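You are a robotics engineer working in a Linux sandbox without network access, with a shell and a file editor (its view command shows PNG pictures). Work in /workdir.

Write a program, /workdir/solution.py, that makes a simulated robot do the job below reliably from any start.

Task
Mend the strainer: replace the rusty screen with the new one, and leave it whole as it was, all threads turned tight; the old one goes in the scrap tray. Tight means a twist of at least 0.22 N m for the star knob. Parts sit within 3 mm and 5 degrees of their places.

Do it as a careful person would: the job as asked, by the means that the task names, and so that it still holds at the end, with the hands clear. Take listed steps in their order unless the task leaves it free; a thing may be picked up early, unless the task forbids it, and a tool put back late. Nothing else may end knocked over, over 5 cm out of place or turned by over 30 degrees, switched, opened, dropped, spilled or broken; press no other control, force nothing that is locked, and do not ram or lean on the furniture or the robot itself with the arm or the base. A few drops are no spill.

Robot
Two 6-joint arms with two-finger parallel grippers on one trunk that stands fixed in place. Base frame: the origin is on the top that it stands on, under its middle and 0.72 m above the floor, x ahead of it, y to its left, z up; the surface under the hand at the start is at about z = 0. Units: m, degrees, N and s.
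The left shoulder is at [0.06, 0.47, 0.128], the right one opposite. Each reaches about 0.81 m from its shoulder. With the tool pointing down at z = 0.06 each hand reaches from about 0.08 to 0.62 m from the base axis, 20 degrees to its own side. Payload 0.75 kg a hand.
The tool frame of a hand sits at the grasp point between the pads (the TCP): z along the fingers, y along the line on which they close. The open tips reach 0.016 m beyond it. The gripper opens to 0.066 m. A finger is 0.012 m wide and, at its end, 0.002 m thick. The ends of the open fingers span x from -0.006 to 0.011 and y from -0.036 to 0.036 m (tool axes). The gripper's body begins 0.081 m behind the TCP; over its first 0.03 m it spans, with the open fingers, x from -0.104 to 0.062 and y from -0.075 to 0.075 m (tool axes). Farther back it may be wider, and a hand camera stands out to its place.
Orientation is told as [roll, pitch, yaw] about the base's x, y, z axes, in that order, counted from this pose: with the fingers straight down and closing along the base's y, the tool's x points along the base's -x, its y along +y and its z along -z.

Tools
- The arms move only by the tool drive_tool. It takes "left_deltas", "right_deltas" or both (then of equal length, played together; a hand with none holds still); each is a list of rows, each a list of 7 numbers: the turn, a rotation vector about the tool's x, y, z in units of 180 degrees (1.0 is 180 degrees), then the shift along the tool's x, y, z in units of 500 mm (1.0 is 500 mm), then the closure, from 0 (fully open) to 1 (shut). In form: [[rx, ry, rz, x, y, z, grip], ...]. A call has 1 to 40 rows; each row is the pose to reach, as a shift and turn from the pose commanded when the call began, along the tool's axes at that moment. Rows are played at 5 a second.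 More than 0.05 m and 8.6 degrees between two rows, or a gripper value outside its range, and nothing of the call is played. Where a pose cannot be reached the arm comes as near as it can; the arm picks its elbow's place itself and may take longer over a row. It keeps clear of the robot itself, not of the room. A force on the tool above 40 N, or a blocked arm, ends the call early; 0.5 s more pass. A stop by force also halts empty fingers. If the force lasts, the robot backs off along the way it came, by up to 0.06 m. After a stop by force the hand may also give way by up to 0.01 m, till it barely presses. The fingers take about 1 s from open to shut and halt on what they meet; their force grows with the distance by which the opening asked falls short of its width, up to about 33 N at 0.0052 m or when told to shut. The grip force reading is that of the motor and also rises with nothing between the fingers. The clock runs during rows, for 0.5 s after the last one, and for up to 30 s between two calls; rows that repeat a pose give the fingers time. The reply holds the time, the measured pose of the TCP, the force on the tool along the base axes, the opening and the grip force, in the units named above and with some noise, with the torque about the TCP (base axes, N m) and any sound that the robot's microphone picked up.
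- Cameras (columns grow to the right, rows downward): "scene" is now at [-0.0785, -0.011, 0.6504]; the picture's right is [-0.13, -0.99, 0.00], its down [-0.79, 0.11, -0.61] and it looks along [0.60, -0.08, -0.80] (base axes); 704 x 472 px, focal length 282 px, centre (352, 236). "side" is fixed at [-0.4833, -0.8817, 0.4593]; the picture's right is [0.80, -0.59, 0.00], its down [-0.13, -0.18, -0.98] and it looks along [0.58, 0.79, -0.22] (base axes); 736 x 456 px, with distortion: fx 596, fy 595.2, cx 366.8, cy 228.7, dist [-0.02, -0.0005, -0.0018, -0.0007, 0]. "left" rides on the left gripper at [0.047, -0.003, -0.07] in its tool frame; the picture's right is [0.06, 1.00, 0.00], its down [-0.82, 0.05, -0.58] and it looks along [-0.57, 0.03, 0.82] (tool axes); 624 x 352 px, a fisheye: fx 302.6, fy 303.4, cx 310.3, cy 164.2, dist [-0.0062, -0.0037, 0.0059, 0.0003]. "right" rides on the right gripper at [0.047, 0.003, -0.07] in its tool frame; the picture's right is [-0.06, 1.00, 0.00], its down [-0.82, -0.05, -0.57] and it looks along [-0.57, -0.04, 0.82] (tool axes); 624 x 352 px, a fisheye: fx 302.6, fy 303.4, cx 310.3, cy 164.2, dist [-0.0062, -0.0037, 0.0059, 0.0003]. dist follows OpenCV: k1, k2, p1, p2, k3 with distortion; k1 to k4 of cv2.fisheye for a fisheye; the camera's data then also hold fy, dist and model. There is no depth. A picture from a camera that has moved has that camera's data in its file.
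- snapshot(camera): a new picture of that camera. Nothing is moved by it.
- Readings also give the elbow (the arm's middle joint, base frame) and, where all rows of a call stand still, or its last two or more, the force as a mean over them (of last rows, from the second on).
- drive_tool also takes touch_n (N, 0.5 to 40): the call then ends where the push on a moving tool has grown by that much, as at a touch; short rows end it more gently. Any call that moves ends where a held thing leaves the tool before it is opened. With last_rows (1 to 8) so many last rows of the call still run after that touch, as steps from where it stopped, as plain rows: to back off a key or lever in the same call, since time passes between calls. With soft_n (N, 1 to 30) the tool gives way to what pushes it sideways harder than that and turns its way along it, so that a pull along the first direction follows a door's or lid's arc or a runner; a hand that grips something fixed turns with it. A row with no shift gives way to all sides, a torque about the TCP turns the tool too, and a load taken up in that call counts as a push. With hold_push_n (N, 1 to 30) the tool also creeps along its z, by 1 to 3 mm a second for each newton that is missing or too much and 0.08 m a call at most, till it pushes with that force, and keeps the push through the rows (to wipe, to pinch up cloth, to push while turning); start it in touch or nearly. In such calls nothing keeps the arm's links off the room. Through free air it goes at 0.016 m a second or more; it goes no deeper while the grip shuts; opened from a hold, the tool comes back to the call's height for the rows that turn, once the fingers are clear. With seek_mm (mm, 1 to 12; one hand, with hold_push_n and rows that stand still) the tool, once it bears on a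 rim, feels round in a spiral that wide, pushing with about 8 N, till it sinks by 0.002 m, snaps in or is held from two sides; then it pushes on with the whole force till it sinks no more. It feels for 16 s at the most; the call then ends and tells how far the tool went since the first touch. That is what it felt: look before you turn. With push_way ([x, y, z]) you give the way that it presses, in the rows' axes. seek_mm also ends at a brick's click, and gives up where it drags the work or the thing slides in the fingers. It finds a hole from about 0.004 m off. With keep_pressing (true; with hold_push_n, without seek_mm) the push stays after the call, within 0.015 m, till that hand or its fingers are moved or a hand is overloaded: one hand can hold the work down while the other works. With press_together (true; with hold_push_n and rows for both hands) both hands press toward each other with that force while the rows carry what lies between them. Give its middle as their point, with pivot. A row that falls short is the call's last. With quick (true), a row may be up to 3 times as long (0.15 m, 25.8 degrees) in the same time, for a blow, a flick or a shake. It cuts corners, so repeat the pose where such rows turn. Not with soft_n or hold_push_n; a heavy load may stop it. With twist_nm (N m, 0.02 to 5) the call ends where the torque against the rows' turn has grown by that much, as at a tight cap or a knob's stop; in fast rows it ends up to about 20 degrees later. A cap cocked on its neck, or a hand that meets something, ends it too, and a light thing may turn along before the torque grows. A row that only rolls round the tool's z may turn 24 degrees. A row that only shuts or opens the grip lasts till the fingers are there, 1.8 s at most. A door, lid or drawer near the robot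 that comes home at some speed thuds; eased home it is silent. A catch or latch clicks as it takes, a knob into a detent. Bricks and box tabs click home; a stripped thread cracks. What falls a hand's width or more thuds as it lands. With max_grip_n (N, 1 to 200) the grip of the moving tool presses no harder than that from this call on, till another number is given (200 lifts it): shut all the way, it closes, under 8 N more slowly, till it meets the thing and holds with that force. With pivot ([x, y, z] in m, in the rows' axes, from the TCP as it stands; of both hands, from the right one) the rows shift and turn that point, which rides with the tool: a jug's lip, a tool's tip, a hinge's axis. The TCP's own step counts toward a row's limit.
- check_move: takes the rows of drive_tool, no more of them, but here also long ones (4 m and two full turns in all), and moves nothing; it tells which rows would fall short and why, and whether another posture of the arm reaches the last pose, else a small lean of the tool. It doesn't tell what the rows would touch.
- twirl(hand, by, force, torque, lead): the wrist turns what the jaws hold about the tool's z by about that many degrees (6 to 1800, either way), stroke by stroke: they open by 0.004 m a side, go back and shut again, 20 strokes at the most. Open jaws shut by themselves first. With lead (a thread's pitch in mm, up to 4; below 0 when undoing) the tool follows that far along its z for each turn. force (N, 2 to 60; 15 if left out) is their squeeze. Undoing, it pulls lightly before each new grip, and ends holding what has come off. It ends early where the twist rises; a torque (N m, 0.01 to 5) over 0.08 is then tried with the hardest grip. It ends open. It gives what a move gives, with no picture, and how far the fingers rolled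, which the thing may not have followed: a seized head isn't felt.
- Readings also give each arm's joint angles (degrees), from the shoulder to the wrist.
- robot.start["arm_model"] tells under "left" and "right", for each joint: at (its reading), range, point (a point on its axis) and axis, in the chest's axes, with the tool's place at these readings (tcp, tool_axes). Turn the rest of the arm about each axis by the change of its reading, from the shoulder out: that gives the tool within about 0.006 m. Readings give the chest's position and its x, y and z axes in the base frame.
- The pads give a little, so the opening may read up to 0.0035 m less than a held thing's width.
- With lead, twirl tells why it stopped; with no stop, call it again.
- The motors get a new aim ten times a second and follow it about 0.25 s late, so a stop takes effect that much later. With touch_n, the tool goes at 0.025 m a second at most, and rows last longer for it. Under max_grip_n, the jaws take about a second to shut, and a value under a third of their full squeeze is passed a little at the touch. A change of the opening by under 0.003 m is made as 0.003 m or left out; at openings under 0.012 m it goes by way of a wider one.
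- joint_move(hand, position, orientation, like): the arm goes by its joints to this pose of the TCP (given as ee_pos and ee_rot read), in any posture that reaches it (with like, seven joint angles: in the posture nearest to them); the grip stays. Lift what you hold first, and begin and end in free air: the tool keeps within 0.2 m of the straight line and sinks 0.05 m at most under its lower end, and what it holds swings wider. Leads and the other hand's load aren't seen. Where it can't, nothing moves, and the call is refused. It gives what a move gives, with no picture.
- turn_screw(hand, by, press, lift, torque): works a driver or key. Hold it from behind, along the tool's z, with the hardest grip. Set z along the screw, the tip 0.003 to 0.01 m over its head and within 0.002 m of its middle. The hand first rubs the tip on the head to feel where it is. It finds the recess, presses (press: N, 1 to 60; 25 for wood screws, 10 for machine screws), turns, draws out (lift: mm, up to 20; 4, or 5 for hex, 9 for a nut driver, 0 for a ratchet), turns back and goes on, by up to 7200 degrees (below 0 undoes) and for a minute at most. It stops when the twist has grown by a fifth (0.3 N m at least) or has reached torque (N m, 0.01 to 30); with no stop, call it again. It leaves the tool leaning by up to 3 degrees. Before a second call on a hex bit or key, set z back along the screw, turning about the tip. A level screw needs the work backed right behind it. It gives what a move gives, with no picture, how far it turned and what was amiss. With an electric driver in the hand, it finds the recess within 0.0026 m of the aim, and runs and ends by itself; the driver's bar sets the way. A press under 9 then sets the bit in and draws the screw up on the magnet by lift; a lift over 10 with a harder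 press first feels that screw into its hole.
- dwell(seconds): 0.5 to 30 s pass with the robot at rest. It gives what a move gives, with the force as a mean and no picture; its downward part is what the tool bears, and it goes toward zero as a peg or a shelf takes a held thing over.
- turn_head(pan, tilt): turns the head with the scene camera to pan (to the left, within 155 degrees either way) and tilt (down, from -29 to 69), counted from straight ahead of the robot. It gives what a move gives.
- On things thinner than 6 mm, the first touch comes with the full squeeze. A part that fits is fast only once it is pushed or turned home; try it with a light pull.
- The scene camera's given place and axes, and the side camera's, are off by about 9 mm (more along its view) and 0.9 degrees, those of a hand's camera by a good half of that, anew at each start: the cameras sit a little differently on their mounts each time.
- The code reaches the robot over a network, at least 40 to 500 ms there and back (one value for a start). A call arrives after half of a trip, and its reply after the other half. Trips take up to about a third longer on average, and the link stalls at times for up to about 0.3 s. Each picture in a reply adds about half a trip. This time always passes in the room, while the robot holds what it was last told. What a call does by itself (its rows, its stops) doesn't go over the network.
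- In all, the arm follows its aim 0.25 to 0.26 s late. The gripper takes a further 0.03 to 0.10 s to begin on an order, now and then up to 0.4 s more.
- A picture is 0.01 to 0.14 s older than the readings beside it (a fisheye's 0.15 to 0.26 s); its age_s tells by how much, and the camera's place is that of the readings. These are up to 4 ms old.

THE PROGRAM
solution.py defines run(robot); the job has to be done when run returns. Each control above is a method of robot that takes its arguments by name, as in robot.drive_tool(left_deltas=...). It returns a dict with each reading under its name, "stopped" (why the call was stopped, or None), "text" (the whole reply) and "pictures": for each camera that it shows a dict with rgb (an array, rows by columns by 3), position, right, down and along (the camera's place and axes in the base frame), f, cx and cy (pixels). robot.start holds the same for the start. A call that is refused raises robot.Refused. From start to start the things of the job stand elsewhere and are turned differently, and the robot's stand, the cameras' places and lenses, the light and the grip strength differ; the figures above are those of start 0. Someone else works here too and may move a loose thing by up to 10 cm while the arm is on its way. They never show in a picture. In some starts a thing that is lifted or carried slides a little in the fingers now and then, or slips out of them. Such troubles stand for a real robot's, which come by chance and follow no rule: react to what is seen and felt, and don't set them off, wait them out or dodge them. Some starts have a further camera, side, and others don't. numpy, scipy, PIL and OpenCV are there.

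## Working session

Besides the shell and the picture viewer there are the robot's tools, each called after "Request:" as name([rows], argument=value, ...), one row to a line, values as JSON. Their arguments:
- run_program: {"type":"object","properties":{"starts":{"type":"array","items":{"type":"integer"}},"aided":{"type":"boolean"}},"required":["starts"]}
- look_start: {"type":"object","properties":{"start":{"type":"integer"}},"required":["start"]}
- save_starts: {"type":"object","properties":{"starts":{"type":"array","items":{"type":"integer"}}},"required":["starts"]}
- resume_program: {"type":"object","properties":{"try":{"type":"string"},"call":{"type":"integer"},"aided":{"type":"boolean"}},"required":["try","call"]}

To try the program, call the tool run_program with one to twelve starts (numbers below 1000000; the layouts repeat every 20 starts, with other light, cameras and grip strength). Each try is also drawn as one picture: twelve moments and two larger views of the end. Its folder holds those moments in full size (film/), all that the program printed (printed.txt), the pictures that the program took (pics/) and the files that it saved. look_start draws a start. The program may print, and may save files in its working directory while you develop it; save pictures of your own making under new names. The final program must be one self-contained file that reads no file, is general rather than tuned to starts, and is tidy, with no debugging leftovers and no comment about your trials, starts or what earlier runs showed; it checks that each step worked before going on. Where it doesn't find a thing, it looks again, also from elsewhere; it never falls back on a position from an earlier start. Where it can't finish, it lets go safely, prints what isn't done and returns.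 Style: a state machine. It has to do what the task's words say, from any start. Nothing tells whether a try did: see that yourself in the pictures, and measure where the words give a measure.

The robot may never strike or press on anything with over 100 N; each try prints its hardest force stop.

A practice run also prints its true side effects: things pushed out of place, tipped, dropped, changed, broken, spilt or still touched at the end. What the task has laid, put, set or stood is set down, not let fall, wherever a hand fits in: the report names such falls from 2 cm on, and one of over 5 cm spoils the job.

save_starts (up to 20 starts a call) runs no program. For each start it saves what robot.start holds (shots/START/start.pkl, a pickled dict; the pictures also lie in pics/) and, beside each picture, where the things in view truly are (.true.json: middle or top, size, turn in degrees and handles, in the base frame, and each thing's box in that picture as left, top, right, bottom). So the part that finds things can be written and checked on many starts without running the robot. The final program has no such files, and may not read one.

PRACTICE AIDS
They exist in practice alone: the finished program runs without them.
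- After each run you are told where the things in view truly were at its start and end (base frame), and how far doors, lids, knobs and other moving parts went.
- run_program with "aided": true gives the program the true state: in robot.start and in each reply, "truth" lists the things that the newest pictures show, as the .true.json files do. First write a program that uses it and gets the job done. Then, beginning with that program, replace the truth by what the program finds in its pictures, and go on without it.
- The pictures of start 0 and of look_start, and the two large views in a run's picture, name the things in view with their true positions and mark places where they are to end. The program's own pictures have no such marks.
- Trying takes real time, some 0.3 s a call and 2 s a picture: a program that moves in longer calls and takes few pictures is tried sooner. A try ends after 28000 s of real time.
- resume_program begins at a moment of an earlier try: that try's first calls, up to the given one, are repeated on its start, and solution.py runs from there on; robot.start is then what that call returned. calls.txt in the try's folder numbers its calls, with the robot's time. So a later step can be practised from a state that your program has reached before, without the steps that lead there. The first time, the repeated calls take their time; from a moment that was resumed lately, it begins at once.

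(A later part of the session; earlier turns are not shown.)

```bash
cd /workdir && cat src/d_vision.py src/e_arm.py
```

```text
# ---------------------------------------------------------------- pictures

HUE_OF_LOOK = np.array([0.0, 0.3, -0.45, 0.0, 0.0, 0.0, 0.0])
LIGHT_OF_LOOK = np.array([0, 0, 0, -1, 1, 0, 0])


class View:
    """A picture with its lens and its camera's pose."""

    def __init__(self, picture, camera):
        self.camera, self.rgb = camera, picture["rgb"]
        self.focal = np.array([picture["f"], picture.get("fy", picture["f"])])
        self.centre = np.array([picture["cx"], picture["cy"]])
        self.fisheye = np.r_[picture["dist"][::-1], 1] if picture.get("model") == "fisheye" else None
        self.blocked = np.zeros(self.rgb.shape[:2], np.uint8)
        image = cv2.GaussianBlur(self.rgb.astype(np.float32), (0, 0), 0.6) + 3
        lit = image[::4, ::4].reshape(-1, 3)
        lit = lit[(lit[:, 1] >= np.percentile(lit[:, 1], 45)) & (lit[:, 2] >= 0.85 * lit[:, 0])]
        self.image = image / np.median(lit / lit[:, 1:2], axis=0).astype(np.float32)

    def project(self, points, camera=None):
        camera = self.camera if camera is None else camera
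        local = (np.asarray(points) - camera[:3, 3]) @ camera[:3, :3]
        if self.fisheye is None:
            return self.centre + self.focal * local[..., :2] / np.maximum(local[..., 2:], 1e-3)
        radius = norm(local[..., :2], axis=-1, keepdims=True) + 1e-12
        angle = np.arctan2(radius, local[..., 2:])
        return self.centre + self.focal * local[..., :2] / radius * angle * np.polyval(self.fisheye, angle ** 2)

    def rays(self, pixels):
        flat = (np.asarray(pixels, float) - self.centre) / self.focal
        radius = norm(flat, axis=-1, keepdims=True) + 1e-12
        angle = np.arctan(radius)
        if self.fisheye is not None:
            for _ in range(5):
                angle = radius / np.polyval(self.fisheye, angle ** 2)
        return np.concatenate([flat / radius * np.sin(angle), np.cos(angle)], -1) @ self.camera[:3, :3].T

    def at_height(self, pixels, height):
        rays, eye = self.rays(pixels), self.camera[:3, 3]
        return eye + rays * (height - eye[2]) / np.minimum(rays[..., 2:], -1e-3)

    def shows(self, pixels, margin=4):
        rows, columns = self.blocked.shape
        inside = ((pixels > margin) & (pixels < np.array([columns, rows]) - 1 - margin)).all(-1)
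        index = np.where(inside[..., None], pixels, 0).round().astype(int)
        return inside & (self.blocked[index[..., 1], index[..., 0]] == 0)

    def sample(self, pixels):
        pixels = pixels.astype(np.float32)
        return cv2.remap(self.image, pixels[..., 0], pixels[..., 1], cv2.INTER_LINEAR,
                         borderMode=cv2.BORDER_REPLICATE)

    def block_fingers(self, tool, width):
        for side in (-1, 1):
            for hull in ([(-1.5, 0, 16.3), (9, 0, 16.3), (9, 2.3, 16.3), (-27, 7, -58), (16, 18, -18), (16, 0, -18)],
                         [(-27, 7, -58), (16, 0, -18), (24, 0, -45), (28, 45, -30), (-20, 80, -60), (18, 45, -15)]):
                corners = np.array([(x, side * (width / 2 / MM + y), z) for x, y, z in hull]) * MM
                dense = np.vstack([line(a, b, 8)[0] for i, a in enumerate(corners) for b in corners[:i]] + [corners])
                pixels = self.project(apply(tool, dense)).round().astype(np.int32)
                cv2.fillConvexPoly(self.blocked, cv2.convexHull(pixels), 1)
        self.blocked = cv2.dilate(self.blocked, np.ones((7, 7), np.uint8))

    def normals(self, points, directions):
        pixels = self.project(points)
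        along = self.project(points + 1e-4 * directions) - pixels
        return pixels, along[:, ::-1] * [-1, 1] / (norm(along, axis=1, keepdims=True) + 1e-12)

    def outline(self, target, scene, room=2.0, only_shown=True):
        """The target's edge points that can be seen between two different looks, each some pixels wide."""
        eye, scene = self.camera[:3, 3], target + scene
        points, directions = edge_samples(target, eye)
        keep = np.flatnonzero(self.shows(self.project(points)) | (not only_shown))
        distance = norm(points[keep] - eye, axis=1)
        keep = keep[cast(scene, eye, (points[keep] - eye) / distance[:, None])[0] > distance - MM]
        points = points[keep]
        pixels, normals = self.normals(points, directions[keep])
        probes = pixels + np.array([-room, -0.15, 0.15, room])[:, None, None] * normals
        a, b, c, d = cast(scene, eye, self.rays(probes.reshape(-1, 2)))[1].reshape(4, -1)
        keep = (a == b) & (c == d) & (b != c) & (b != VAGUE) & (c != VAGUE)
        return points[keep], pixels[keep], normals[keep], b[keep], c[keep]

    def find_edges(self, pixels, normals, before, after, reach):
        """How far along each normal the look turns from before to after, and where it does at all."""
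        side = 4
        steps, rows = np.arange(-reach - 2, reach + 2.01, 0.5), np.arange(len(pixels))
        colour = self.sample(pixels[:, None] + steps[:, None] * normals[:, None])
        light, hue = colour[..., 0] + colour[..., 2], hue_of(colour)
        first, second = HUE_OF_LOOK[before][:, None], HUE_OF_LOOK[after][:, None]
        by_hue, brighter = first != second, np.sign(LIGHT_OF_LOOK[after] - LIGHT_OF_LOOK[before])[:, None]
        signal = np.where(by_hue, (hue - first) / np.where(by_hue, second - first, 1), np.log(light))
        low, high = signal[:, :-2 * side], signal[:, 2 * side:]
        rising = np.where(by_hue, 1, np.where(brighter == 0, np.sign(high - low), brighter))
        misfit = (0.7 * np.maximum(0, low - 0.3) + 0.7 * np.maximum(0, 0.6 - high)
                  + np.maximum(0, -0.4 - low) * (first == 0) + np.maximum(0, high - 1.4) * (second == 0))
        score = np.where(by_hue, np.minimum(high, 1.2) - np.maximum(low, -0.2) - misfit,
                         np.minimum((high - low) * rising, 1))
        steep = np.minimum((signal[:, side + 1:1 - side] - signal[:, side - 1:-1 - side]) * rising, 0.6)
        best = np.argmax(score + 0.5 * steep - 0.25 * np.abs(steps[side:-side]) / reach, axis=1)
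        window = rows[:, None], best[:, None] + np.arange(2 * side + 1)
        hue, light = hue[window], light[window]
        ends = light[:, [0, -1]]
        half_hue = (hue[:, [0, -1]] * ends).sum(1, keepdims=True) / ends.sum(1, keepdims=True)
        level = np.where(by_hue, (hue - half_hue) * np.sign(second - first),
                         (light - ends.mean(1, keepdims=True)) * rising[rows, best][:, None])
        crossing = (level[:, :-1] <= 0) & (level[:, 1:] > 0)
        at = np.argmax(crossing * (10 - np.abs(np.arange(2 * side) - side + 0.5)), axis=1)
        found = crossing[rows, at] & (score[rows, best] > np.where(by_hue[:, 0], 0.3, 0.12))
        share = level[rows, at] / np.where(found, level[rows, at] - level[rows, at + 1], 1)
        return steps[best + at] + 0.5 * share, found

    def hide(self, scene, margin=5):
        """A copy of this view with the solids blocked out."""
        view = copy.copy(self)
        mask = np.zeros_like(self.blocked)
        for piece in scene:
            points = edge_samples([piece], self.camera[:3, 3])[0]
            ahead = points[(points - self.camera[:3, 3]) @ self.camera[:3, 2] > 0.01]
            if len(ahead) > 2:
                cv2.fillConvexPoly(mask, cv2.convexHull(self.project(ahead).round().astype(np.int32)), 1)
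        view.blocked = self.blocked | cv2.dilate(mask, np.ones((margin, margin), np.uint8))
        return view

    def slopes(self, blur):
        """The directions in which light and hue rise; of length 1 at a clear edge and 0 on plain ground."""
        fields = []
        for channel in (np.log(self.image[..., 0] + self.image[..., 2]), hue_of(self.image)):
            slope = np.dstack(np.gradient(cv2.GaussianBlur(channel, (0, 0), blur))[::-1])
            fields.append(slope / np.hypot(norm(slope, axis=2, keepdims=True), 0.035 / blur))
        return (np.dstack(fields) * (self.blocked == 0)[..., None]).astype(np.float32)


def hue_of(colour):
    """Blue against warm, whatever the shading."""
    return (colour[..., 2] - colour[..., 0]) / (colour[..., 2] + colour[..., 0])


class Fit:
    """A pose fitted to edges: what the edges tell of it, and how many of them agree."""

    def __init__(self, where, information=None, agreeing=0, expected=0):
        self.where, self.information = where, np.zeros((6, 6)) if information is None else information
        self.agreeing, self.share = agreeing, agreeing / max(expected, 1)
        self.good = agreeing >= 9 and self.share > 0.45


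def fit_pose(start, edges_at, moved, spread, reaches, prior=None):
    """Fit a pose to a picture's edges.

    edges_at(pose) gives the view and its outline; moved(view, pose, points, step) gives the pixels
    to which a small step of the pose takes the outline's points. The prior holds with that spread.
    """
    where, prior, result = start, start if prior is None else prior, Fit(start)
    stiffness = np.diag(1 / spread ** 2)
    for reach in reaches:
        view, (points, pixels, normals, before, after) = edges_at(where)
        if len(points) < 6:
            return Fit(where)
        offsets, found = view.find_edges(pixels, normals, before, after, reach)
        _, slopes = jacobian(lambda step: (moved(view, where, points, step) * normals).sum(1), 6)
        step, scale = np.zeros(6), reach / 2
        for _ in range(3):
            weights = found / (1 + ((offsets - slopes @ step) / scale) ** 2) / max(0.5, reach / 4) ** 2
            information = slopes.T @ (slopes * weights[:, None])
            step = np.linalg.solve(information + stiffness,
                                   slopes.T @ (weights * offsets) + stiffness @ to_vector(inv(where) @ prior))
            scale = max(0.4, scale * 0.6)
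        where = where @ from_vector(step)
        result = Fit(where, information, int((found & (np.abs(offsets - slopes @ step) < 0.8)).sum()), len(points))
    return result


def camera_moved(view, camera, points, step):
    return view.project(points, camera @ from_vector(step))


def part_moved(view, where, points, step):
    return view.project(apply(where @ from_vector(step) @ inv(where), points))


def fit_camera(view, target, scene, spread, reaches, prior=None):
    def edges_at(camera):
        view.camera = camera
        return view, view.outline(target, scene)

    fit = fit_pose(view.camera, edges_at, camera_moved, spread, reaches, prior)
    view.camera = fit.where
    return fit


def fit_part(view, solids, start, scene, spread, reaches, prior=None, offset=EYE):
    return fit_pose(start, lambda where: (view, view.outline(placed(solids, where @ offset), scene)),
                    part_moved, spread, reaches, prior)


def fit_mount(view, width, told):
    """The hand camera's pose in the tool frame, from the outline of the fingers."""
    points, directions = finger_edges(width)

    def edges_at(mount):
        view.camera = mount
        return view, (points, *view.normals(points, directions),
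                      np.full(len(points), DARK), np.full(len(points), GREY))

    guesses = np.stack(np.meshgrid(*(np.arange(-r, r + 0.1, s) for r, s in ((11, 1), (11, 1), (22, 2)))), -1)
    guesses = guesses.reshape(-1, 3) * MM
    _, (_, _, normals, _, _) = edges_at(told)
    pixels = view.project(points[::2] - (guesses @ told[:3, :3].T)[:, None])
    inside, outside = (view.sample(pixels + s * normals[::2]).max(2) for s in (-3, 3))
    table = np.percentile(view.image[..., 1], 75)
    start = told @ shift(*guesses[np.argmax(np.clip((outside - inside) / table, -0.1, 0.4).mean(1))])
    return fit_pose(start, edges_at, camera_moved, sigmas(0.5, 6), (6, 4, 3, 2, 2), told)


def likeness(view, field, target, shifts):
    """How well the target's outline follows the picture's slopes after each of these shifts, up to 1."""
    points, _, normals, before, after = view.outline(target, [], 0.3, False)
    if len(points) < 12:
        return np.zeros(len(shifts))
    keep = slice(None, None, 1 + len(points) // 120)
    points, normals, before, after = points[keep], normals[keep], before[keep], after[keep]
    pixels = view.project(points + shifts[:, None]).astype(np.float32)
    seen = cv2.remap(field, pixels[..., 0], pixels[..., 1], cv2.INTER_LINEAR)
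    bluer = np.sign(HUE_OF_LOOK[after] - HUE_OF_LOOK[before])
    sign = np.where(bluer != 0, bluer, np.sign(LIGHT_OF_LOOK[after] - LIGHT_OF_LOOK[before]))
    slope = np.where(bluer[:, None] != 0, seen[..., 2:], seen[..., :2])
    across = slope[..., 0] * normals[:, 0] + slope[..., 1] * normals[:, 1]
    along = slope[..., 0] * normals[:, 1] - slope[..., 1] * normals[:, 0]
    return (np.where(sign == 0, np.abs(across), across * sign) - 0.5 * np.abs(along)).mean(1)


def search(view, solids, postures, centre, radius, blur):
    """Slide solids about on a level round a centre. Gives the best likeness and the pose that has it."""
    field, best = view.slopes(blur), (-1.0, EYE)
    distance = norm(view.camera[:3, 3] - centre)
    tile = min(0.2 * distance, 1.4 * radius)
    shifts = disc(tile * 0.72, 1.2 * blur * distance / view.focal[0])
    for middle in centre + disc(radius + 0.35 * tile, tile):
        if view.shows(view.project(middle + disc(tile, tile / 2)), 0).any():
            for posture in postures:
                scores = likeness(view, field, placed(solids, shift(*middle) @ posture), shifts)
                if scores.max() > best[0]:
                    best = scores.max(), shift(*(middle + shifts[scores.argmax()])) @ posture
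    return best


def hue_match(view, scene, search):
    """The shift in pixels at which the scene's blue and warm surfaces best match the picture, and how well."""
    rows, columns = view.blocked.shape
    grid = np.stack(np.meshgrid(np.arange(1.5, columns - 2, 4), np.arange(1.5, rows - 2, 4)), -1)
    look = cast(scene, view.camera[:3, 3], view.rays(grid.reshape(-1, 2)))[1].reshape(grid.shape[:2])
    model = np.sign(HUE_OF_LOOK[look]).astype(np.float32)
    hue = hue_of(view.image)
    seen = (np.clip((hue - 0.12) / 0.1, 0, 1) - np.clip((-hue - 0.2) / 0.15, 0, 1)) * (view.blocked == 0)
    seen = cv2.resize(seen.astype(np.float32), model.shape[::-1], interpolation=cv2.INTER_AREA)
    pad = search // 4
    score = cv2.matchTemplate(cv2.copyMakeBorder(seen, pad, pad, pad, pad, cv2.BORDER_CONSTANT), model, cv2.TM_CCORR)
    _, best, _, at = cv2.minMaxLoc(score)
    return 4.0 * (np.array(at) - pad), best / max(1.0, np.abs(model).sum())


def aim_roughly(view, scene, landmark, search):
    """Turn a view's camera so that the scene falls roughly where the picture has it."""
    pixel = view.project(landmark)
    expected, seen = view.rays(pixel), view.rays(pixel + hue_match(view, scene, search)[0])
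    view.camera = pose(Rotation.from_rotvec(np.cross(seen, expected)).as_matrix() @ view.camera[:3, :3],
                       view.camera[:3, 3])


# ---------------------------------------------------------------- the arms

OPEN_WIDTH = 0.066
JOINTS = [0, 1, 3, 4, 5, 6]
DEAD_BAND = np.radians([0.14, 1.1, 0.3, 0.08, 0.2, 0.15])
RUN_UP = np.radians([0.2, 0.6, 0.6, 0.3, 0.5, 0.3])


class Trouble(Exception):
    """A step has not worked."""


def camera_pose(picture):
    return from_axes([picture["right"], picture["down"], picture["along"]], picture["position"])


class Chain:
    """The kinematics of one arm, as its readings tell them."""

    def __init__(self, start, side):
        model, chest = start["arm_model"][side], from_axes(start["chest axes"], start["chest position"])
        self.zero, self.limits = (np.radians(np.array(model[key])[JOINTS]) for key in ("at", "range"))
        axes = np.array(model["axis"])[JOINTS] @ chest[:3, :3].T
        self.axes, self.pivots = axes / norm(axes, axis=1, keepdims=True), apply(chest, model["point"])[JOINTS]
        self.home = chest @ from_axes(model["tool_axes"], model["tcp"])

    def forward(self, joints):
        """The tool's pose, and the place and axis of each joint."""
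        where, pivots, axes = EYE, np.zeros((6, 3)), np.zeros((6, 3))
        for i, rotation in enumerate(Rotation.from_rotvec(self.axes * (joints - self.zero)[:, None]).as_matrix()):
            pivots[i], axes[i] = apply(where, self.pivots[i]), where[:3, :3] @ self.axes[i]
            where = where @ pose(rotation, self.pivots[i] - rotation @ self.pivots[i])
        return where @ self.home, pivots, axes

    def allows(self, joints):
        return ((joints > self.limits[:, 0] + 0.03) & (joints < self.limits[:, 1] - 0.03)).all()

    def inverse(self, target, joints):
        """The joints that reach a pose, starting from the given ones, or None."""
        for _ in range(30):
            where, pivots, axes = self.forward(joints)
            error = np.r_[target[:3, 3] - where[:3, 3],
                          Rotation.from_matrix(target[:3, :3] @ where[:3, :3].T).as_rotvec()]
            if np.abs(error).max() < 1e-5:
                return joints
            slopes = np.vstack([np.cross(axes, where[:3, 3] - pivots).T, axes.T])
            step = np.linalg.solve(slopes.T @ slopes + 1e-6 * np.eye(6), slopes.T @ error)
            joints = joints + step * min(1.0, 0.4 / np.abs(step).max())
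        return None


class Arm:
    """One arm, moved in the strainer's frame.

    Its true pose differs from its readings by joint offsets, the place of its base and the mount of its
    camera. These are fitted to every picture that it takes of the strainer.
    """

    SPREAD = np.r_[np.radians([1, 1, 1.5, 3, 3, 3]), sigmas([0.2, 0.2, 2], [15, 15, 4]), sigmas(0.5, 6)]

    def __init__(self, robot, side):
        self.robot, self.side, self.chain = robot, side, Chain(robot.start, side)
        self.base_guess, self.errors, self.nudge, self.sightings = EYE, np.zeros(18), EYE, []
        self.closure, self.mount_fit = 0.0, None
        self.finger_pictures = [robot.start["pictures"][side]["rgb"].max(2)]
        self.read(robot.start)
        self.command, self.sag = self.read_pose, np.zeros(6)
        self.told_mount = inv(self.read_pose) @ camera_pose(robot.start["pictures"][side])

    def read(self, reply):
        self.reply, self.width = reply, reply[f"{self.side}_width"]
        self.force, self.twist = reply[f"{self.side}_ft_force"], reply[f"{self.side}_torque"][2]
        rotation = Rotation.from_euler("xyz", reply[f"{self.side}_ee_rot"], degrees=True).as_matrix()
        self.read_pose = pose(rotation @ POINTING_DOWN, reply[f"{self.side}_ee_pos"])
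        self.joints = np.radians(np.array(reply[f"{self.side}_joint angles"])[JOINTS])
        self.take_pose(self.read_pose)
        return reply

    def take_pose(self, read_pose):
        joints = self.chain.inverse(read_pose, self.joints)
        self.joints = self.joints if joints is None else joints

    # -- calibration

    def base(self, errors):
        return self.base_guess @ from_vector(errors[6:12])

    def model_tool(self, joints, errors):
        return self.base(errors) @ self.chain.forward(joints + errors[:6])[0]

    def model_mount(self, errors):
        return self.told_mount @ from_vector(errors[12:])

    @property
    def tool(self):
        return self.nudge @ self.model_tool(self.joints, self.errors)

    @property
    def mount(self):
        return self.model_mount(self.errors)

    def joints_for(self, target, seed):
        joints = self.chain.inverse(inv(self.nudge @ self.base(self.errors)) @ target, seed + self.errors[:6])
        return None if joints is None else joints - self.errors[:6]

    def posture(self, target):
        """The joints for a pose anywhere in reach, with the elbow and the wrist still a little bent, or None."""
        joints = self.joints_for(target, self.joints)
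        if joints is not None and joints[4] < 0:
            joints = self.joints_for(target, joints * [1, 1, 1, 1, -1, 1] + [0, 0, 0, np.pi, 0, np.pi])
        if joints is None:
            return None
        joints = wrap(joints, 2 * np.pi)
        bent = min(joints[2], joints[4]) > np.radians(20) and abs(joints[3]) < np.radians(110)
        return joints if bent and self.chain.allows(joints) else None

    def calibrate(self):
        def whitener(fit, noise):
            covariance = inv(fit.information + 1e-3 * np.eye(6)) * 4 + np.diag(noise ** 2)
            return np.linalg.cholesky(inv(covariance)).T

        seen = [(joints, inv(fit.where), whitener(fit, sigmas(0.05, 0.25))) for joints, fit in self.sightings[-24:]]
        mounted = whitener(self.mount_fit, sigmas(0.02, 0.05))

        def misfit(step):
            errors = self.errors + step
            mount = self.model_mount(errors)
            return np.concatenate([errors / self.SPREAD, mounted @ to_vector(inv(self.mount_fit.where) @ mount)] + [
                white @ to_vector(back @ self.model_tool(joints, errors) @ mount) for joints, back, white in seen])

        for _ in range(3 if len(seen) < 4 else 1):
            residuals, slopes = jacobian(misfit, 18)
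            self.errors = self.errors - np.linalg.lstsq(slopes, residuals, rcond=None)[0]

    def picture(self):
        picture = self.robot.snapshot(camera=self.side)["pictures"][self.side]
        self.take_pose(camera_pose(picture) @ inv(self.told_mount))
        if len(self.finger_pictures) < 5 and abs(self.width - OPEN_WIDTH) < MM:
            self.finger_pictures.append(picture["rgb"].max(2))
            brightest = np.dstack([np.max(self.finger_pictures, axis=0)] * 3)
            self.mount_fit = fit_mount(View({**picture, "rgb": brightest}, EYE), self.width, self.told_mount)
            self.calibrate()
        view = View(picture, self.tool @ self.mount)
        view.block_fingers(self.tool, self.width)
        return view

    def sight(self, view, target, scene):
        """Correct the arm's pose by the strainer in a view. False where too little of it is seen."""
        expected = view.camera
        if len(self.sightings) < 2:
            aim_roughly(view, target + scene, [0, 0, 0.04], 64)
            fit = fit_camera(view, target, scene, sigmas(4, 15), (16, 12, 12, 8, 8, 6, 4, 3, 2, 2), expected)
        else:
            fit = fit_camera(view, target, scene, sigmas(1, 3), (8, 5, 3, 2, 2))
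        if fit.agreeing < 30 or fit.share < 0.6:
            view.camera = expected
            return False
        self.sightings.append((self.joints, fit))
        self.calibrate()
        modelled = self.model_tool(self.joints, self.errors) @ self.mount
        stiffness = np.diag(1 / sigmas(0.15, 0.6) ** 2)
        step = np.linalg.solve(fit.information + stiffness, fit.information @ to_vector(inv(modelled) @ fit.where))
        view.camera = modelled @ from_vector(step)
        self.nudge = view.camera @ inv(modelled)
        return True

    # -- motion

    def plan(self, targets, stride):
        """The joints along straight lines through the targets."""
        path, here = [self.joints], self.tool
        for target in targets:
            change = to_vector(inv(here) @ target)
            count = int(np.ceil(max(norm(change[3:]) / stride, np.degrees(norm(change[:3])) / 7, 1e-6)))
            for i in range(1, count + 1):
                joints = self.joints_for(between(here, target, i / count), path[-1])
                if joints is None or not self.chain.allows(joints):
                    raise Trouble(f"the {self.side} arm cannot reach")
                path.append(joints)
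            here = target
        return path[1:]

    def drive(self, poses, **options):
        """Command these poses in turn, given as the readings tell them."""
        rows, previous = [], self.command
        for wanted in poses:
            change = to_vector(inv(previous) @ wanted)
            rolls = norm(np.delete(change, 2)) < 1e-6
            count = int(max(norm(change[3:]) / 0.045, np.degrees(norm(change[:3])) / (23 if rolls else 8.3))) + 1
            rows += [between(previous, wanted, i / count) for i in range(1, count + 1)]
            previous = wanted
        for first in range(0, len(rows), 40):
            deltas = [[*map(float, to_vector(inv(self.command) @ row) / np.repeat([np.pi, 0.5], 3)), self.closure]
                      for row in rows[first:first + 40]]
            self.read(self.robot.drive_tool(**{f"{self.side}_deltas": deltas}, **options))
            if self.reply["stopped"]:
                self.command = self.read_pose
                return False
            self.command = rows[first:first + 40][-1]
        return True

    @property
    def commanded(self):
        return self.chain.inverse(self.command, self.joints)

    def play(self, path, **options):
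        return self.drive([self.chain.forward(joints)[0] for joints in path], **options)

    def follow(self, path, **options):
        """Run through joint positions, leading each joint by its friction."""
        rows, previous = [], self.joints
        lead = np.clip((self.commanded - self.joints - self.sag) / DEAD_BAND, -1, 1)
        for joints in path:
            lead = np.clip(lead + (joints - previous) / np.radians(0.06), -1, 1)
            rows.append(joints + self.sag + lead * DEAD_BAND)
            previous = joints
        return self.play(rows + rows[-1:], **options)

    def travel(self, path):
        """Run through free air, and learn how far each joint hangs off its command."""
        if not self.follow(path):
            raise Trouble(f"the {self.side} arm was stopped: {self.reply['stopped']}")
        self.sag += 0.5 * np.clip(path[-1] - self.joints, -DEAD_BAND - 0.005, DEAD_BAND + 0.005)

    def move(self, *targets, stride=0.03):
        self.travel(self.plan(targets, stride))

    def off(self, target, point=EYE):
        """How far a point that rides with the tool is from where the target pose has it."""
        return (self.tool @ point - target @ point)[:3, 3]

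    def settle(self, target, within, point=EYE, tries=12):
        """Come to rest on a pose in free air. Every joint backs off and arrives from the same side each time."""
        goal = self.joints_for(target, self.joints)
        way = np.where(self.joints_for(raised(target, -MM), goal) - goal < -2e-4, -1.0, 1.0)
        aim, back = goal + self.sag + way * DEAD_BAND, way * (2 * DEAD_BAND + RUN_UP)
        ease = way * DEAD_BAND * [1, 0, 0, 1, 0, 1]
        for attempt in range(tries):
            if not self.play([aim - share * back for share in (1, 1, 0.3, 0.15, 0.05, 0, 0)] + [aim - ease]):
                raise Trouble(f"the {self.side} arm was stopped: {self.reply['stopped']}")
            off = self.off(target, point)
            if norm(off[:2]) < within * (1 + attempt / tries) and abs(off[2]) < 2 * MM:
                break
            aim = aim + (goal - self.joints) * (0.9 if attempt < 2 else 0.5)
        self.sag = aim - goal - way * DEAD_BAND
        return attempt

    def nudge_by(self, steps, **options):
        """Shift and turn the command along the tool's own axes."""
        return self.drive([self.command @ step for step in steps], **options)

    def set_opening(self, width):
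        """Open or shut the fingers, and wait until they are there or squeeze something."""
        self.closure = float(np.clip(1 - width / OPEN_WIDTH, 0, 1))
        for _ in range(4):
            before = self.width
            self.nudge_by([EYE] * (2 if width else 4))
            squeezing = self.reply[f"{self.side}_gripper_force"] > 20 or abs(self.width - before) < 0.3 * MM
            if abs(self.width - width) < 2 * MM or (width == 0 and squeezing):
                return
        if abs(self.width - width) > 8 * MM:
            raise Trouble(f"the {self.side} fingers do not open")
```

```bash
cd /workdir && cat src/f_bench.py; cat dev/hook.py dev/trace.py dev/inject.py
```

```text
# ---------------------------------------------------------------- the bench

ON_A_LEVEL = sigmas([0.2, 0.2, 5], [5, 5, 0.4])
ANYHOW = sigmas(5, 5)
PAD = 0.01
FINGER_ENDS = [(-0.002, 0, 0.016), (0.009, 0, 0.016)]
TILTS = (0, -12, 12, -24, 24, -40, 40)


class Thing:
    """Something on the bench: how it looks, the room that it takes, and its pose while that is known."""

    def __init__(self, name, solids, hull, yaws, likeness_needed, blur=1.8):
        self.name, self.hull, self.place = name, hull, None
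        self.likeness_needed, self.blur = likeness_needed, blur
        self.points = edge_samples(placed(hull), np.ones(3))[0]
        self.height, self.radius = self.points[:, 2].max(), norm(self.points[:, :2], axis=1).max()
        self.marks, self.guises = solids, [(solids, [turn("z", yaw) for yaw in yaws])]

    def foot(self, where):
        """The point under the thing's middle that is level with its lowest point."""
        return np.r_[apply(where, [0, 0, self.height / 2])[:2], apply(where, self.points)[:, 2].min()]


class Part(Thing):
    """A part of the strainer. Upright, it is gripped along its x axis, and again after each turn by its period."""

    def fitted(self, seat, entry, grip_height, width, period=15, upright=(0,)):
        self.seat, self.entry, self.grip_height, self.width, self.period = seat, entry, grip_height, width, period
        self.place, self.seated, self.upright, self.rests = seat, True, upright, upright
        self.opening = min(width + 0.02, OPEN_WIDTH)
        return self

    def may_lie(self, solids, yaws_by_lean):
        """Tell in which other ways the part can come to rest, and how it looks then."""
        self.rests += tuple(yaws_by_lean)
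        postures = [turn("z", yaw) @ turn("x", slope) @ turn("z", 30)
                    for slope, yaws in yaws_by_lean.items() for yaw in yaws]
        self.guises.append((solids, [shift(*-self.foot(posture)) @ posture for posture in postures]))
        return self

    @property
    def stands(self):
        return lean(self.place) < 20 and self.place[2, 3] < 3 * MM

    @property
    def over_seat(self):
        return lean(self.place) < 20 and norm((self.place - self.seat)[:2, 3]) < 0.015

    def grasps(self, place):
        """Tool poses round the part in a pose, with the fingers closing on a level and ending above its foot."""
        axis, height = place[:3, 2], self.grip_height - PAD
        if lean(place) > 20:
            height = min(height, self.height / 2 + 0.005)
        if abs(axis[2]) > 0.9:
            yaws = heading(place) + np.arange(90, 450, self.period)
        else:
            yaws = np.degrees(np.arctan2(axis[1], axis[0])) + np.array([0, 180])
        tools = [above(apply(place, [0, 0, height]), yaw) @ turn("y", tilt) @ shift(z=-PAD)
                 for yaw in yaws for tilt in TILTS]
        lowest = max(0, self.foot(place)[2]) + 3 * MM
        return [raised(tool, max(0, lowest - apply(tool, FINGER_ENDS)[:, 2].min())) for tool in tools]

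    def slant(self, place, tool):
        """By about how many degrees a grasp differs from one straight over the part's top."""
        return 4 * round(min(abs(180 - lean(inv(tool) @ place) - rest) for rest in self.upright) / 4)

    def turned(self, place):
        return [place @ turn("z", yaw) for yaw in range(0, 360, 180 if self.period == 180 else 15)]


class Knob(Part):
    """A star knob. Its turns are counted in degrees from the thread's start."""

    PITCH, THREAD = 0.00125, 2160

    def __init__(self, name, y):
        hull = [Tube(10.5, 0, 8, VAGUE, density=12), Tube(17, 8, 22.9, VAGUE, density=12)]
        super().__init__(name, KNOB, hull, range(0, 60, 5), 0.35)
        self.fitted(shift(0, y, 0.107), 0.013, 0.0235, 0.031, 60)
        self.may_lie(KNOB, {53: range(0, 360, 15), 90: range(0, 360, 15), 180: range(0, 60, 10)})
        self.marks, self.turns, self.tight = KNOB_RING, self.THREAD, True

    @property
    def on_thread(self):
        return raised(self.seat, self.PITCH * (self.THREAD - np.clip(self.turns, 0, self.THREAD)) / 360)

    def grasp_on_thread(self, yaw):
        return above(apply(self.on_thread, [0, 0, self.grip_height]), yaw)


def screen(name, standing, lying, likeness_needed, blur):
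    part = Part(name, standing, [Tube(17.8, 0, 67, VAGUE, density=12)], [0], likeness_needed, blur)
    return part.fitted(shift(z=0.016), 0.04, 0.066, 0.0342, upright=(0, 180)).may_lie(lying, {90: range(0, 180, 10)})


class Bench:
    """All that is known of the bench, in the strainer's frame."""

    def __init__(self):
        self.base, self.overview = EYE, None
        self.knobs = [Knob("left star knob", STUD_Y), Knob("right star knob", -STUD_Y)]
        self.bar = Part("clamp bar", BAR, BAR_HULL, range(0, 180, 5), 0.5)
        self.bar.fitted(shift(z=0.093), 0.027, 0.019, 0.0246, 180)
        self.cover = Part("cover", COVER, COVER_HULL, [0], 0.45)
        self.cover.fitted(shift(z=0.056), 0.027, 0.034, 0.0463).may_lie(COVER, {108: range(0, 360, 15)})
        self.old_screen = screen("rusty screen", RUSTY_SCREEN, RUSTY_SCREEN, 0.45, 1.8)
        self.new_screen = screen("new screen", NEW_SCREEN, NEW_SCREEN_LYING, 0.22, 0.8)
        self.new_screen.place, self.new_screen.seated = None, False
        self.tray = Thing("scrap tray", TRAY, TRAY_HULL, range(0, 180, 10), 0.4)
        self.leaflet = Thing("leaflet", LEAFLET, LEAFLET_HULL, range(-45, 46, 3), 0.35)
        self.things = [*self.knobs, self.bar, self.cover, self.old_screen, self.new_screen, self.tray, self.leaflet]

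    def surroundings(self, *without):
        return placed(ROBOT_FOOT, self.base) + [
            piece for thing in self.things if thing.place is not None and thing not in without
            for piece in placed(thing.hull, thing.place)]

    def scene(self, *without):
        return placed(BODY) + self.surroundings(*without)

    def seated(self):
        return [thing for thing in self.things if isinstance(thing, Part) and thing.seated]

    def landmarks(self):
        return placed(BODY) + [piece for knob in self.knobs if knob.tight for piece in placed(KNOB_RING, knob.seat)]

    def clearance(self, points, *without):
        return np.min([solid.distance(apply(inv(where), points)) for solid, where in self.scene(*without)], axis=0)

    def spot(self, view, thing, centre, radius):
        """Yields the rough poses in which a thing seems to lie on the table within a radius."""
        view = view.hide(self.scene(thing))
        for solids, postures in thing.guises:
            score, where = search(view, solids, postures, np.array([centre[0], centre[1], 0]), radius, thing.blur)
            if score > thing.likeness_needed:
                yield where

    def confirm(self, view, thing, expected):
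        """The exact pose of a thing that lies about where it is expected, or None."""
        foot, best = thing.foot(expected), 0.6 * thing.likeness_needed
        foot[2] *= foot[2] > 0.008
        for solids, postures in thing.guises:
            score, where = search(view, solids, postures, foot, 0.012, min(thing.blur, 1.4))
            level = shift(*thing.foot(where))
            offset = inv(level) @ where
            fit = fit_part(view, thing.marks if lean(where) < 20 else solids, level, self.scene(thing),
                           ANYHOW if foot[2] else ON_A_LEVEL, (6, 4, 2, 2), offset=offset)
            if score > best and fit.good and (fit.share > 0.75 or not foot[2]):
                return fit.where @ offset
            best = max(best, score)
        return None

    def tray_floor(self, view, load=()):
        """The shares of the tray's floor in a view that are bare red, and that are covered by something rusty."""
        pixels = view.project(apply(self.tray.place, disc(0.045, 0.002) + [0, 0, 0.004]))
        pixels = pixels[view.hide(load).shows(pixels)]
        if len(pixels) < 100:
            return 0.0, 0.0
        colour = view.sample(pixels[None])[0]
        warm, red = hue_of(colour) < -0.25, colour[:, 1] < 0.53 * colour[:, 0]
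        return (warm & red).mean(), (warm & ~red).mean()

    def free_spots(self, part, shoulder):
        """Poses on bare table for a part; first those that are roomy, easy to reach and near to its seat."""
        spots = disc(0.42, 0.02)
        spots = spots[abs(norm((spots - shoulder)[:, :2], axis=1) - 0.37) < 0.19]
        busy = norm(self.overview.slopes(1.5).reshape(*self.overview.blocked.shape, 2, 2), axis=3).max(2) > 0.75
        headroom = np.min([self.clearance(spots + [0, 0, height], part) for height in (0.18, 0.26, 0.34)], axis=0)
        awkward = (4 * np.maximum(0, abs(norm((spots - shoulder)[:, :2], axis=1) - 0.35) - 0.12)
                   + 4 * np.maximum(0, 0.14 - headroom) + 1.5 * np.maximum(0, 0.06 - spots[:, 0]))
        margin, choices = disc(0.02, 0.01)[:, None], []
        for posture in (EYE, turn("z", 90))[:2 if part.period == 180 else 1]:
            points = spots[:, None] + apply(posture, part.points)
            rooms = self.clearance(points.reshape(-1, 3), part).reshape(len(spots), -1).min(1)
            costs = norm(spots - part.seat[:3, 3], axis=1) + awkward + 12 * np.maximum(0, 0.055 - rooms)
            on_top = apply(inv(self.base), points)[..., 0].min(1) > TABLE_STARTS
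            for i in np.flatnonzero(on_top & (rooms > 0.015)):
                pixels = self.overview.project(points[i] * [1, 1, 0] + margin).reshape(-1, 2)
                if self.overview.shows(pixels).all() and not busy[tuple(pixels.astype(int).T[::-1])].any():
                    choices.append((costs[i], shift(*spots[i]) @ posture))
        spread = []
        for _, where in sorted(choices, key=lambda choice: choice[0]):
            if all(np.abs(where - other).max() > 0.03 for other in spread):
                spread.append(where)
        return spread




# ---- dev hook
import pickle
np.set_printoptions(precision=2, suppress=True, linewidth=200)
class Logged:
    def __init__(s, robot, replay=None, upto=0):
        s._r = robot; s.Refused = robot.Refused
        s.old = pickle.load(open(f'/workdir/runs/{replay}/log.pkl', 'rb'))[:upto + 1] if replay else [('start', {}, robot.start)]
        s.start = s.old[0][2]; s.log = s.old[:1]
    @property
    def live(s): return len(s.log) >= len(s.old)
    def __getattr__(s, name):
        def f(**kw):
            if not s.live:
                e = s.old[len(s.log)]; assert e[0] == name, (len(s.log), e[0], name)
                s.log.append(e); return e[2]
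            out = getattr(s._r, name)(**kw); s.log.append((name, kw, out)); return out
        return f
    def save(s): pickle.dump(s.log, open('log.pkl', 'wb'))
def show(a, tag='', more=''):
    if not a.robot.live: return
    l = a.reply; h = a.side; T = a.tool
    print(len(a.robot.log) - 1, tag, (T[:3, 3] * 1000).round(1), 'tilt', np.degrees(T[:2, 2]).round(1), 'yaw', round(heading(T), 1), 'F', l[h + '_ft_force'], 'Tz', l[h + '_torque'][2], 'w', l[h + '_width'], l['stopped'] or '', extra(l), more)
def extra(reply):
    skip = ('left_', 'right_', 'chest', 'head', 'clock', 'left j', 'right j', 'stopped')
    return ' | '.join(x for x in reply['text'].split('\n') if not x.startswith(skip))
def truth(reply, name):
    return [t for t in reply.get('truth', {}).get('things', []) if t['name'] == name] if isinstance(reply.get('truth'), dict) else [t for t in reply.get('truth', []) if t['name'] == name]
def tr(reply, name): return [(t['centre'], t['yaw'], t['tilt']) for t in truth(reply, name) if 'centre' in t]
def roll(a, yaw, step=20, **kw):
    d = heading(a.tool) - yaw
    d = d if abs(d) > 1e-3 else 1e-3
    n = int(np.ceil(abs(d) / step))
    return a.nudge_by([turn('z', d * (i + 1) / n) for i in range(n)], **kw)
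# ---- dev trace
import time, traceback
_job = {}
def _truth_of(h, part):
    names = {'cover': 'strainer cover'}.get(part.name, 'star knob' if 'knob' in part.name else part.name)
    for e in h.robot.log[::-1][:3]:
        t = [x for x in truth(e[2], names) if 'centre' in x] if 'truth' in e[2] else []
        if t and 'c' in _job: return [((np.array(x['centre']) - _job['c']) * 1000).round().astype(int).tolist() + [x['yaw'], x['tilt']] for x in t]
def P(r, *a):
    if r.live: print(len(r.log) - 1, 't%d' % _job.get('clock', 0), *a, file=_job['f'], flush=True)
def wrap_m(cls, name, fn):
    old = getattr(cls, name); static = isinstance(cls.__dict__[name], staticmethod)
    def g(*a, **k):
        out = old(*a, **k); fn(out, *a, **k); return out
    setattr(cls, name, staticmethod(g) if static else g)
def mm(x): return None if x is None else (np.asarray(x) * 1000).round(1)
def pz(w): return None if w is None else f'{mm(w[:3, 3])} h{heading(w):.1f} l{lean(w):.1f}'
def _read(out, s, reply): _job['clock'] = reply.get('clock', 0)
wrap_m(Arm, 'read', _read)
wrap_m(Arm, 'settle', lambda o, s, t, w, p=EYE, **k: P(s.robot, 'settle', o, mm(s.off(t, p))))
wrap_m(Hand, 'try_to_go', lambda o, s, *a, **k: P(s.robot, s.side, 'go', pz(o), 'off', o is not None and mm(s.off(o)), 'w', s.width, np.degrees(s.joints).round()))
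wrap_m(Bench, 'tray_floor', lambda o, s, *a: P(_job['r'], 'tray_floor', np.round(o, 3)))
wrap_m(Job, 'screw_on', lambda o, s, k: P(_job['r'], 'screwed', k.name))
wrap_m(Hand, 'tighten', lambda o, s, t: P(s.robot, 'tighten', o, t, [k.turns for k in s.bench.knobs]))
wrap_m(Hand, 'let_go', lambda o, s: P(s.robot, 'let go', pz(s.tool)))
wrap_m(Hand, 'sink', lambda o, s, t, *a: P(s.robot, 'sink', mm(s.off(t)), 'F', s.reply[s.side + '_ft_force']))
wrap_m(Hand, 'lift', lambda o, s, p: P(s.robot, 'lift', p.name, 'grip', pz(s.grip), 'w', s.width))
wrap_m(Hand, 'regauge', lambda o, s: P(s.robot, 'regauge', o, pz(s.grip), 'part', pz(s.tool @ s.grip), _truth_of(s, s.held)))
wrap_m(Hand, 'lower_into', lambda o, s, seat, e: P(s.robot, 'in seat', mm((s.tool @ s.grip - seat)[:3, 3]), 'F', s.reply[s.side + '_ft_force'], _truth_of(s, s.held)))
wrap_m(Hand, 'sweep', lambda o, s, p: P(s.robot, 'sweep', np.round(o)))
wrap_m(Hand, 'tug', lambda o, s: P(s.robot, 'tug', o, pz(s.tool)))
wrap_m(Arm, 'nudge_by', lambda o, s, st, **k: ('twist_nm' in k or len(st) == 3) and P(s.robot, 'twist', s.twist, 'yaw %.1f' % heading(s.tool), mm(s.tool[:3, 3]), s.force, (s.reply['stopped'] or '')[:80], _truth_of(s, _job['job'].bench.knobs[0])))
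_spot = Bench.spot
def spot(s, v, t, *a):
    _job['scores'] = []
    for o in _spot(s, v, t, *a):
        P(_job['r'], 'spot', t.name, pz(o), _job.get('scores')); yield o
    P(_job['r'], 'spot end', t.name, _job.get('scores'))
Bench.spot = spot
_confirm = Bench.confirm
def confirm(*a):
    _job['scores'] = []; return _confirm(*a)
Bench.confirm = confirm
wrap_m(Bench, 'confirm', lambda o, s, v, t, e, *a, **k: P(_job['r'], 'confirm', t.name, pz(o), _job.get('scores'), _job.get('fit'), _truth_of(_job['job'].hand, t)))
wrap_m(Arm, 'sight', lambda o, s, *a: P(s.robot, 'sight', o, _job.get('fit'), 'nudge', mm((s.nudge @ s.tool - s.tool)[:3, 3])))
wrap_m(Job, '__init__', lambda o, s, r: _job.update(job=s))
_search, _fit_pose, _run = search, fit_pose, run
def search(*a):
    o = _search(*a); _job.setdefault('scores', []).append(round(float(o[0]), 2)); return o
def fit_pose(*a):
    o = _fit_pose(*a); _job['fit'] = (o.agreeing, round(o.share, 2)); return o
_print = print
def print(*a, **k):
    if 'file' in k: return _print(*a, **k)
    if _job['r'].live:
        if not a[0].startswith('done'): _print(len(_job['r'].log) - 1, *a)
        P(_job['r'], '##', *a)
REPLAY = (None, 0)
def run(robot):
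    r = _job['r'] = Logged(robot, *REPLAY); _job['f'] = open('trace.txt', 'w'); t0 = time.time()
    t = truth(r.start, 'strainer cover')
    if t: _job['c'] = np.array(t[0]['centre']) * [1, 1, 0]
    try: _run(r)
    except Exception: _print(traceback.format_exc()[-900:])
    finally:
        r.save(); _print('calls', len(r.log), 'clock', _job.get('clock'), 'real %d' % (time.time() - t0), 'cpu %d' % time.process_time())
# ---- dev fault injection: the fingers are opened by chance during a carry
import random
_inj = dict(left=None, n=0)
_lift = Hand.lift
def _planned_lift(s, part):
    if 'rng' not in _inj: _inj['rng'] = random.Random(int(np.abs(np.array(s.robot.start['left_ee_pos'])).sum() * 1e5) + SEED)
    r = _inj['rng']; p = CHANCE.get(part.name.split()[-1], 0)
    _inj['left'] = r.uniform(0.01, 0.16) if r.random() < p and _inj['n'] < MOST and not _inj.get('busy') else None
    return _lift(s, part)
Hand.lift = _planned_lift
_pio = Job.put_in_order
def _put_in_order(s, *a):
    _inj['busy'] = True
    try: return _pio(s, *a)
    finally: _inj['busy'] = False
Job.put_in_order = _put_in_order
def _drive_tool(s, **kw):
    key = 'left_deltas' if 'left_deltas' in kw else 'right_deltas'; h = _job['job'].hands[key[0] == 'r']
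    if _inj['left'] is not None and h.held:
        rows = kw[key]; P_ = np.vstack([np.zeros(3), np.array(rows)[:, 3:6] * 0.5]); d = np.cumsum(norm(np.diff(P_, axis=0), axis=1))
        if d[-1] > _inj['left']:
            k = int(np.argmax(d > _inj['left'])); rows = [list(x) for x in rows] + [list(rows[-1]) for _ in range(min(7, 40 - len(rows)))]
            for x in rows[k:k + 3]: x[6] = max(0.0, 1 - (h.held.width + 0.014) / 0.066)
            kw[key] = rows; _inj['left'] = None; _inj['n'] += 1; print('INJECT', h.held.name, 'row', k, 'of', len(rows))
        else: _inj['left'] -= d[-1]
    return Logged.__getattr__(s, 'drive_tool')(**kw)
Logged.drive_tool = _drive_tool
SEED, MOST, CHANCE = 0, 4, dict(knob=0.6, bar=0.5, cover=0.25, screen=0.25)
```

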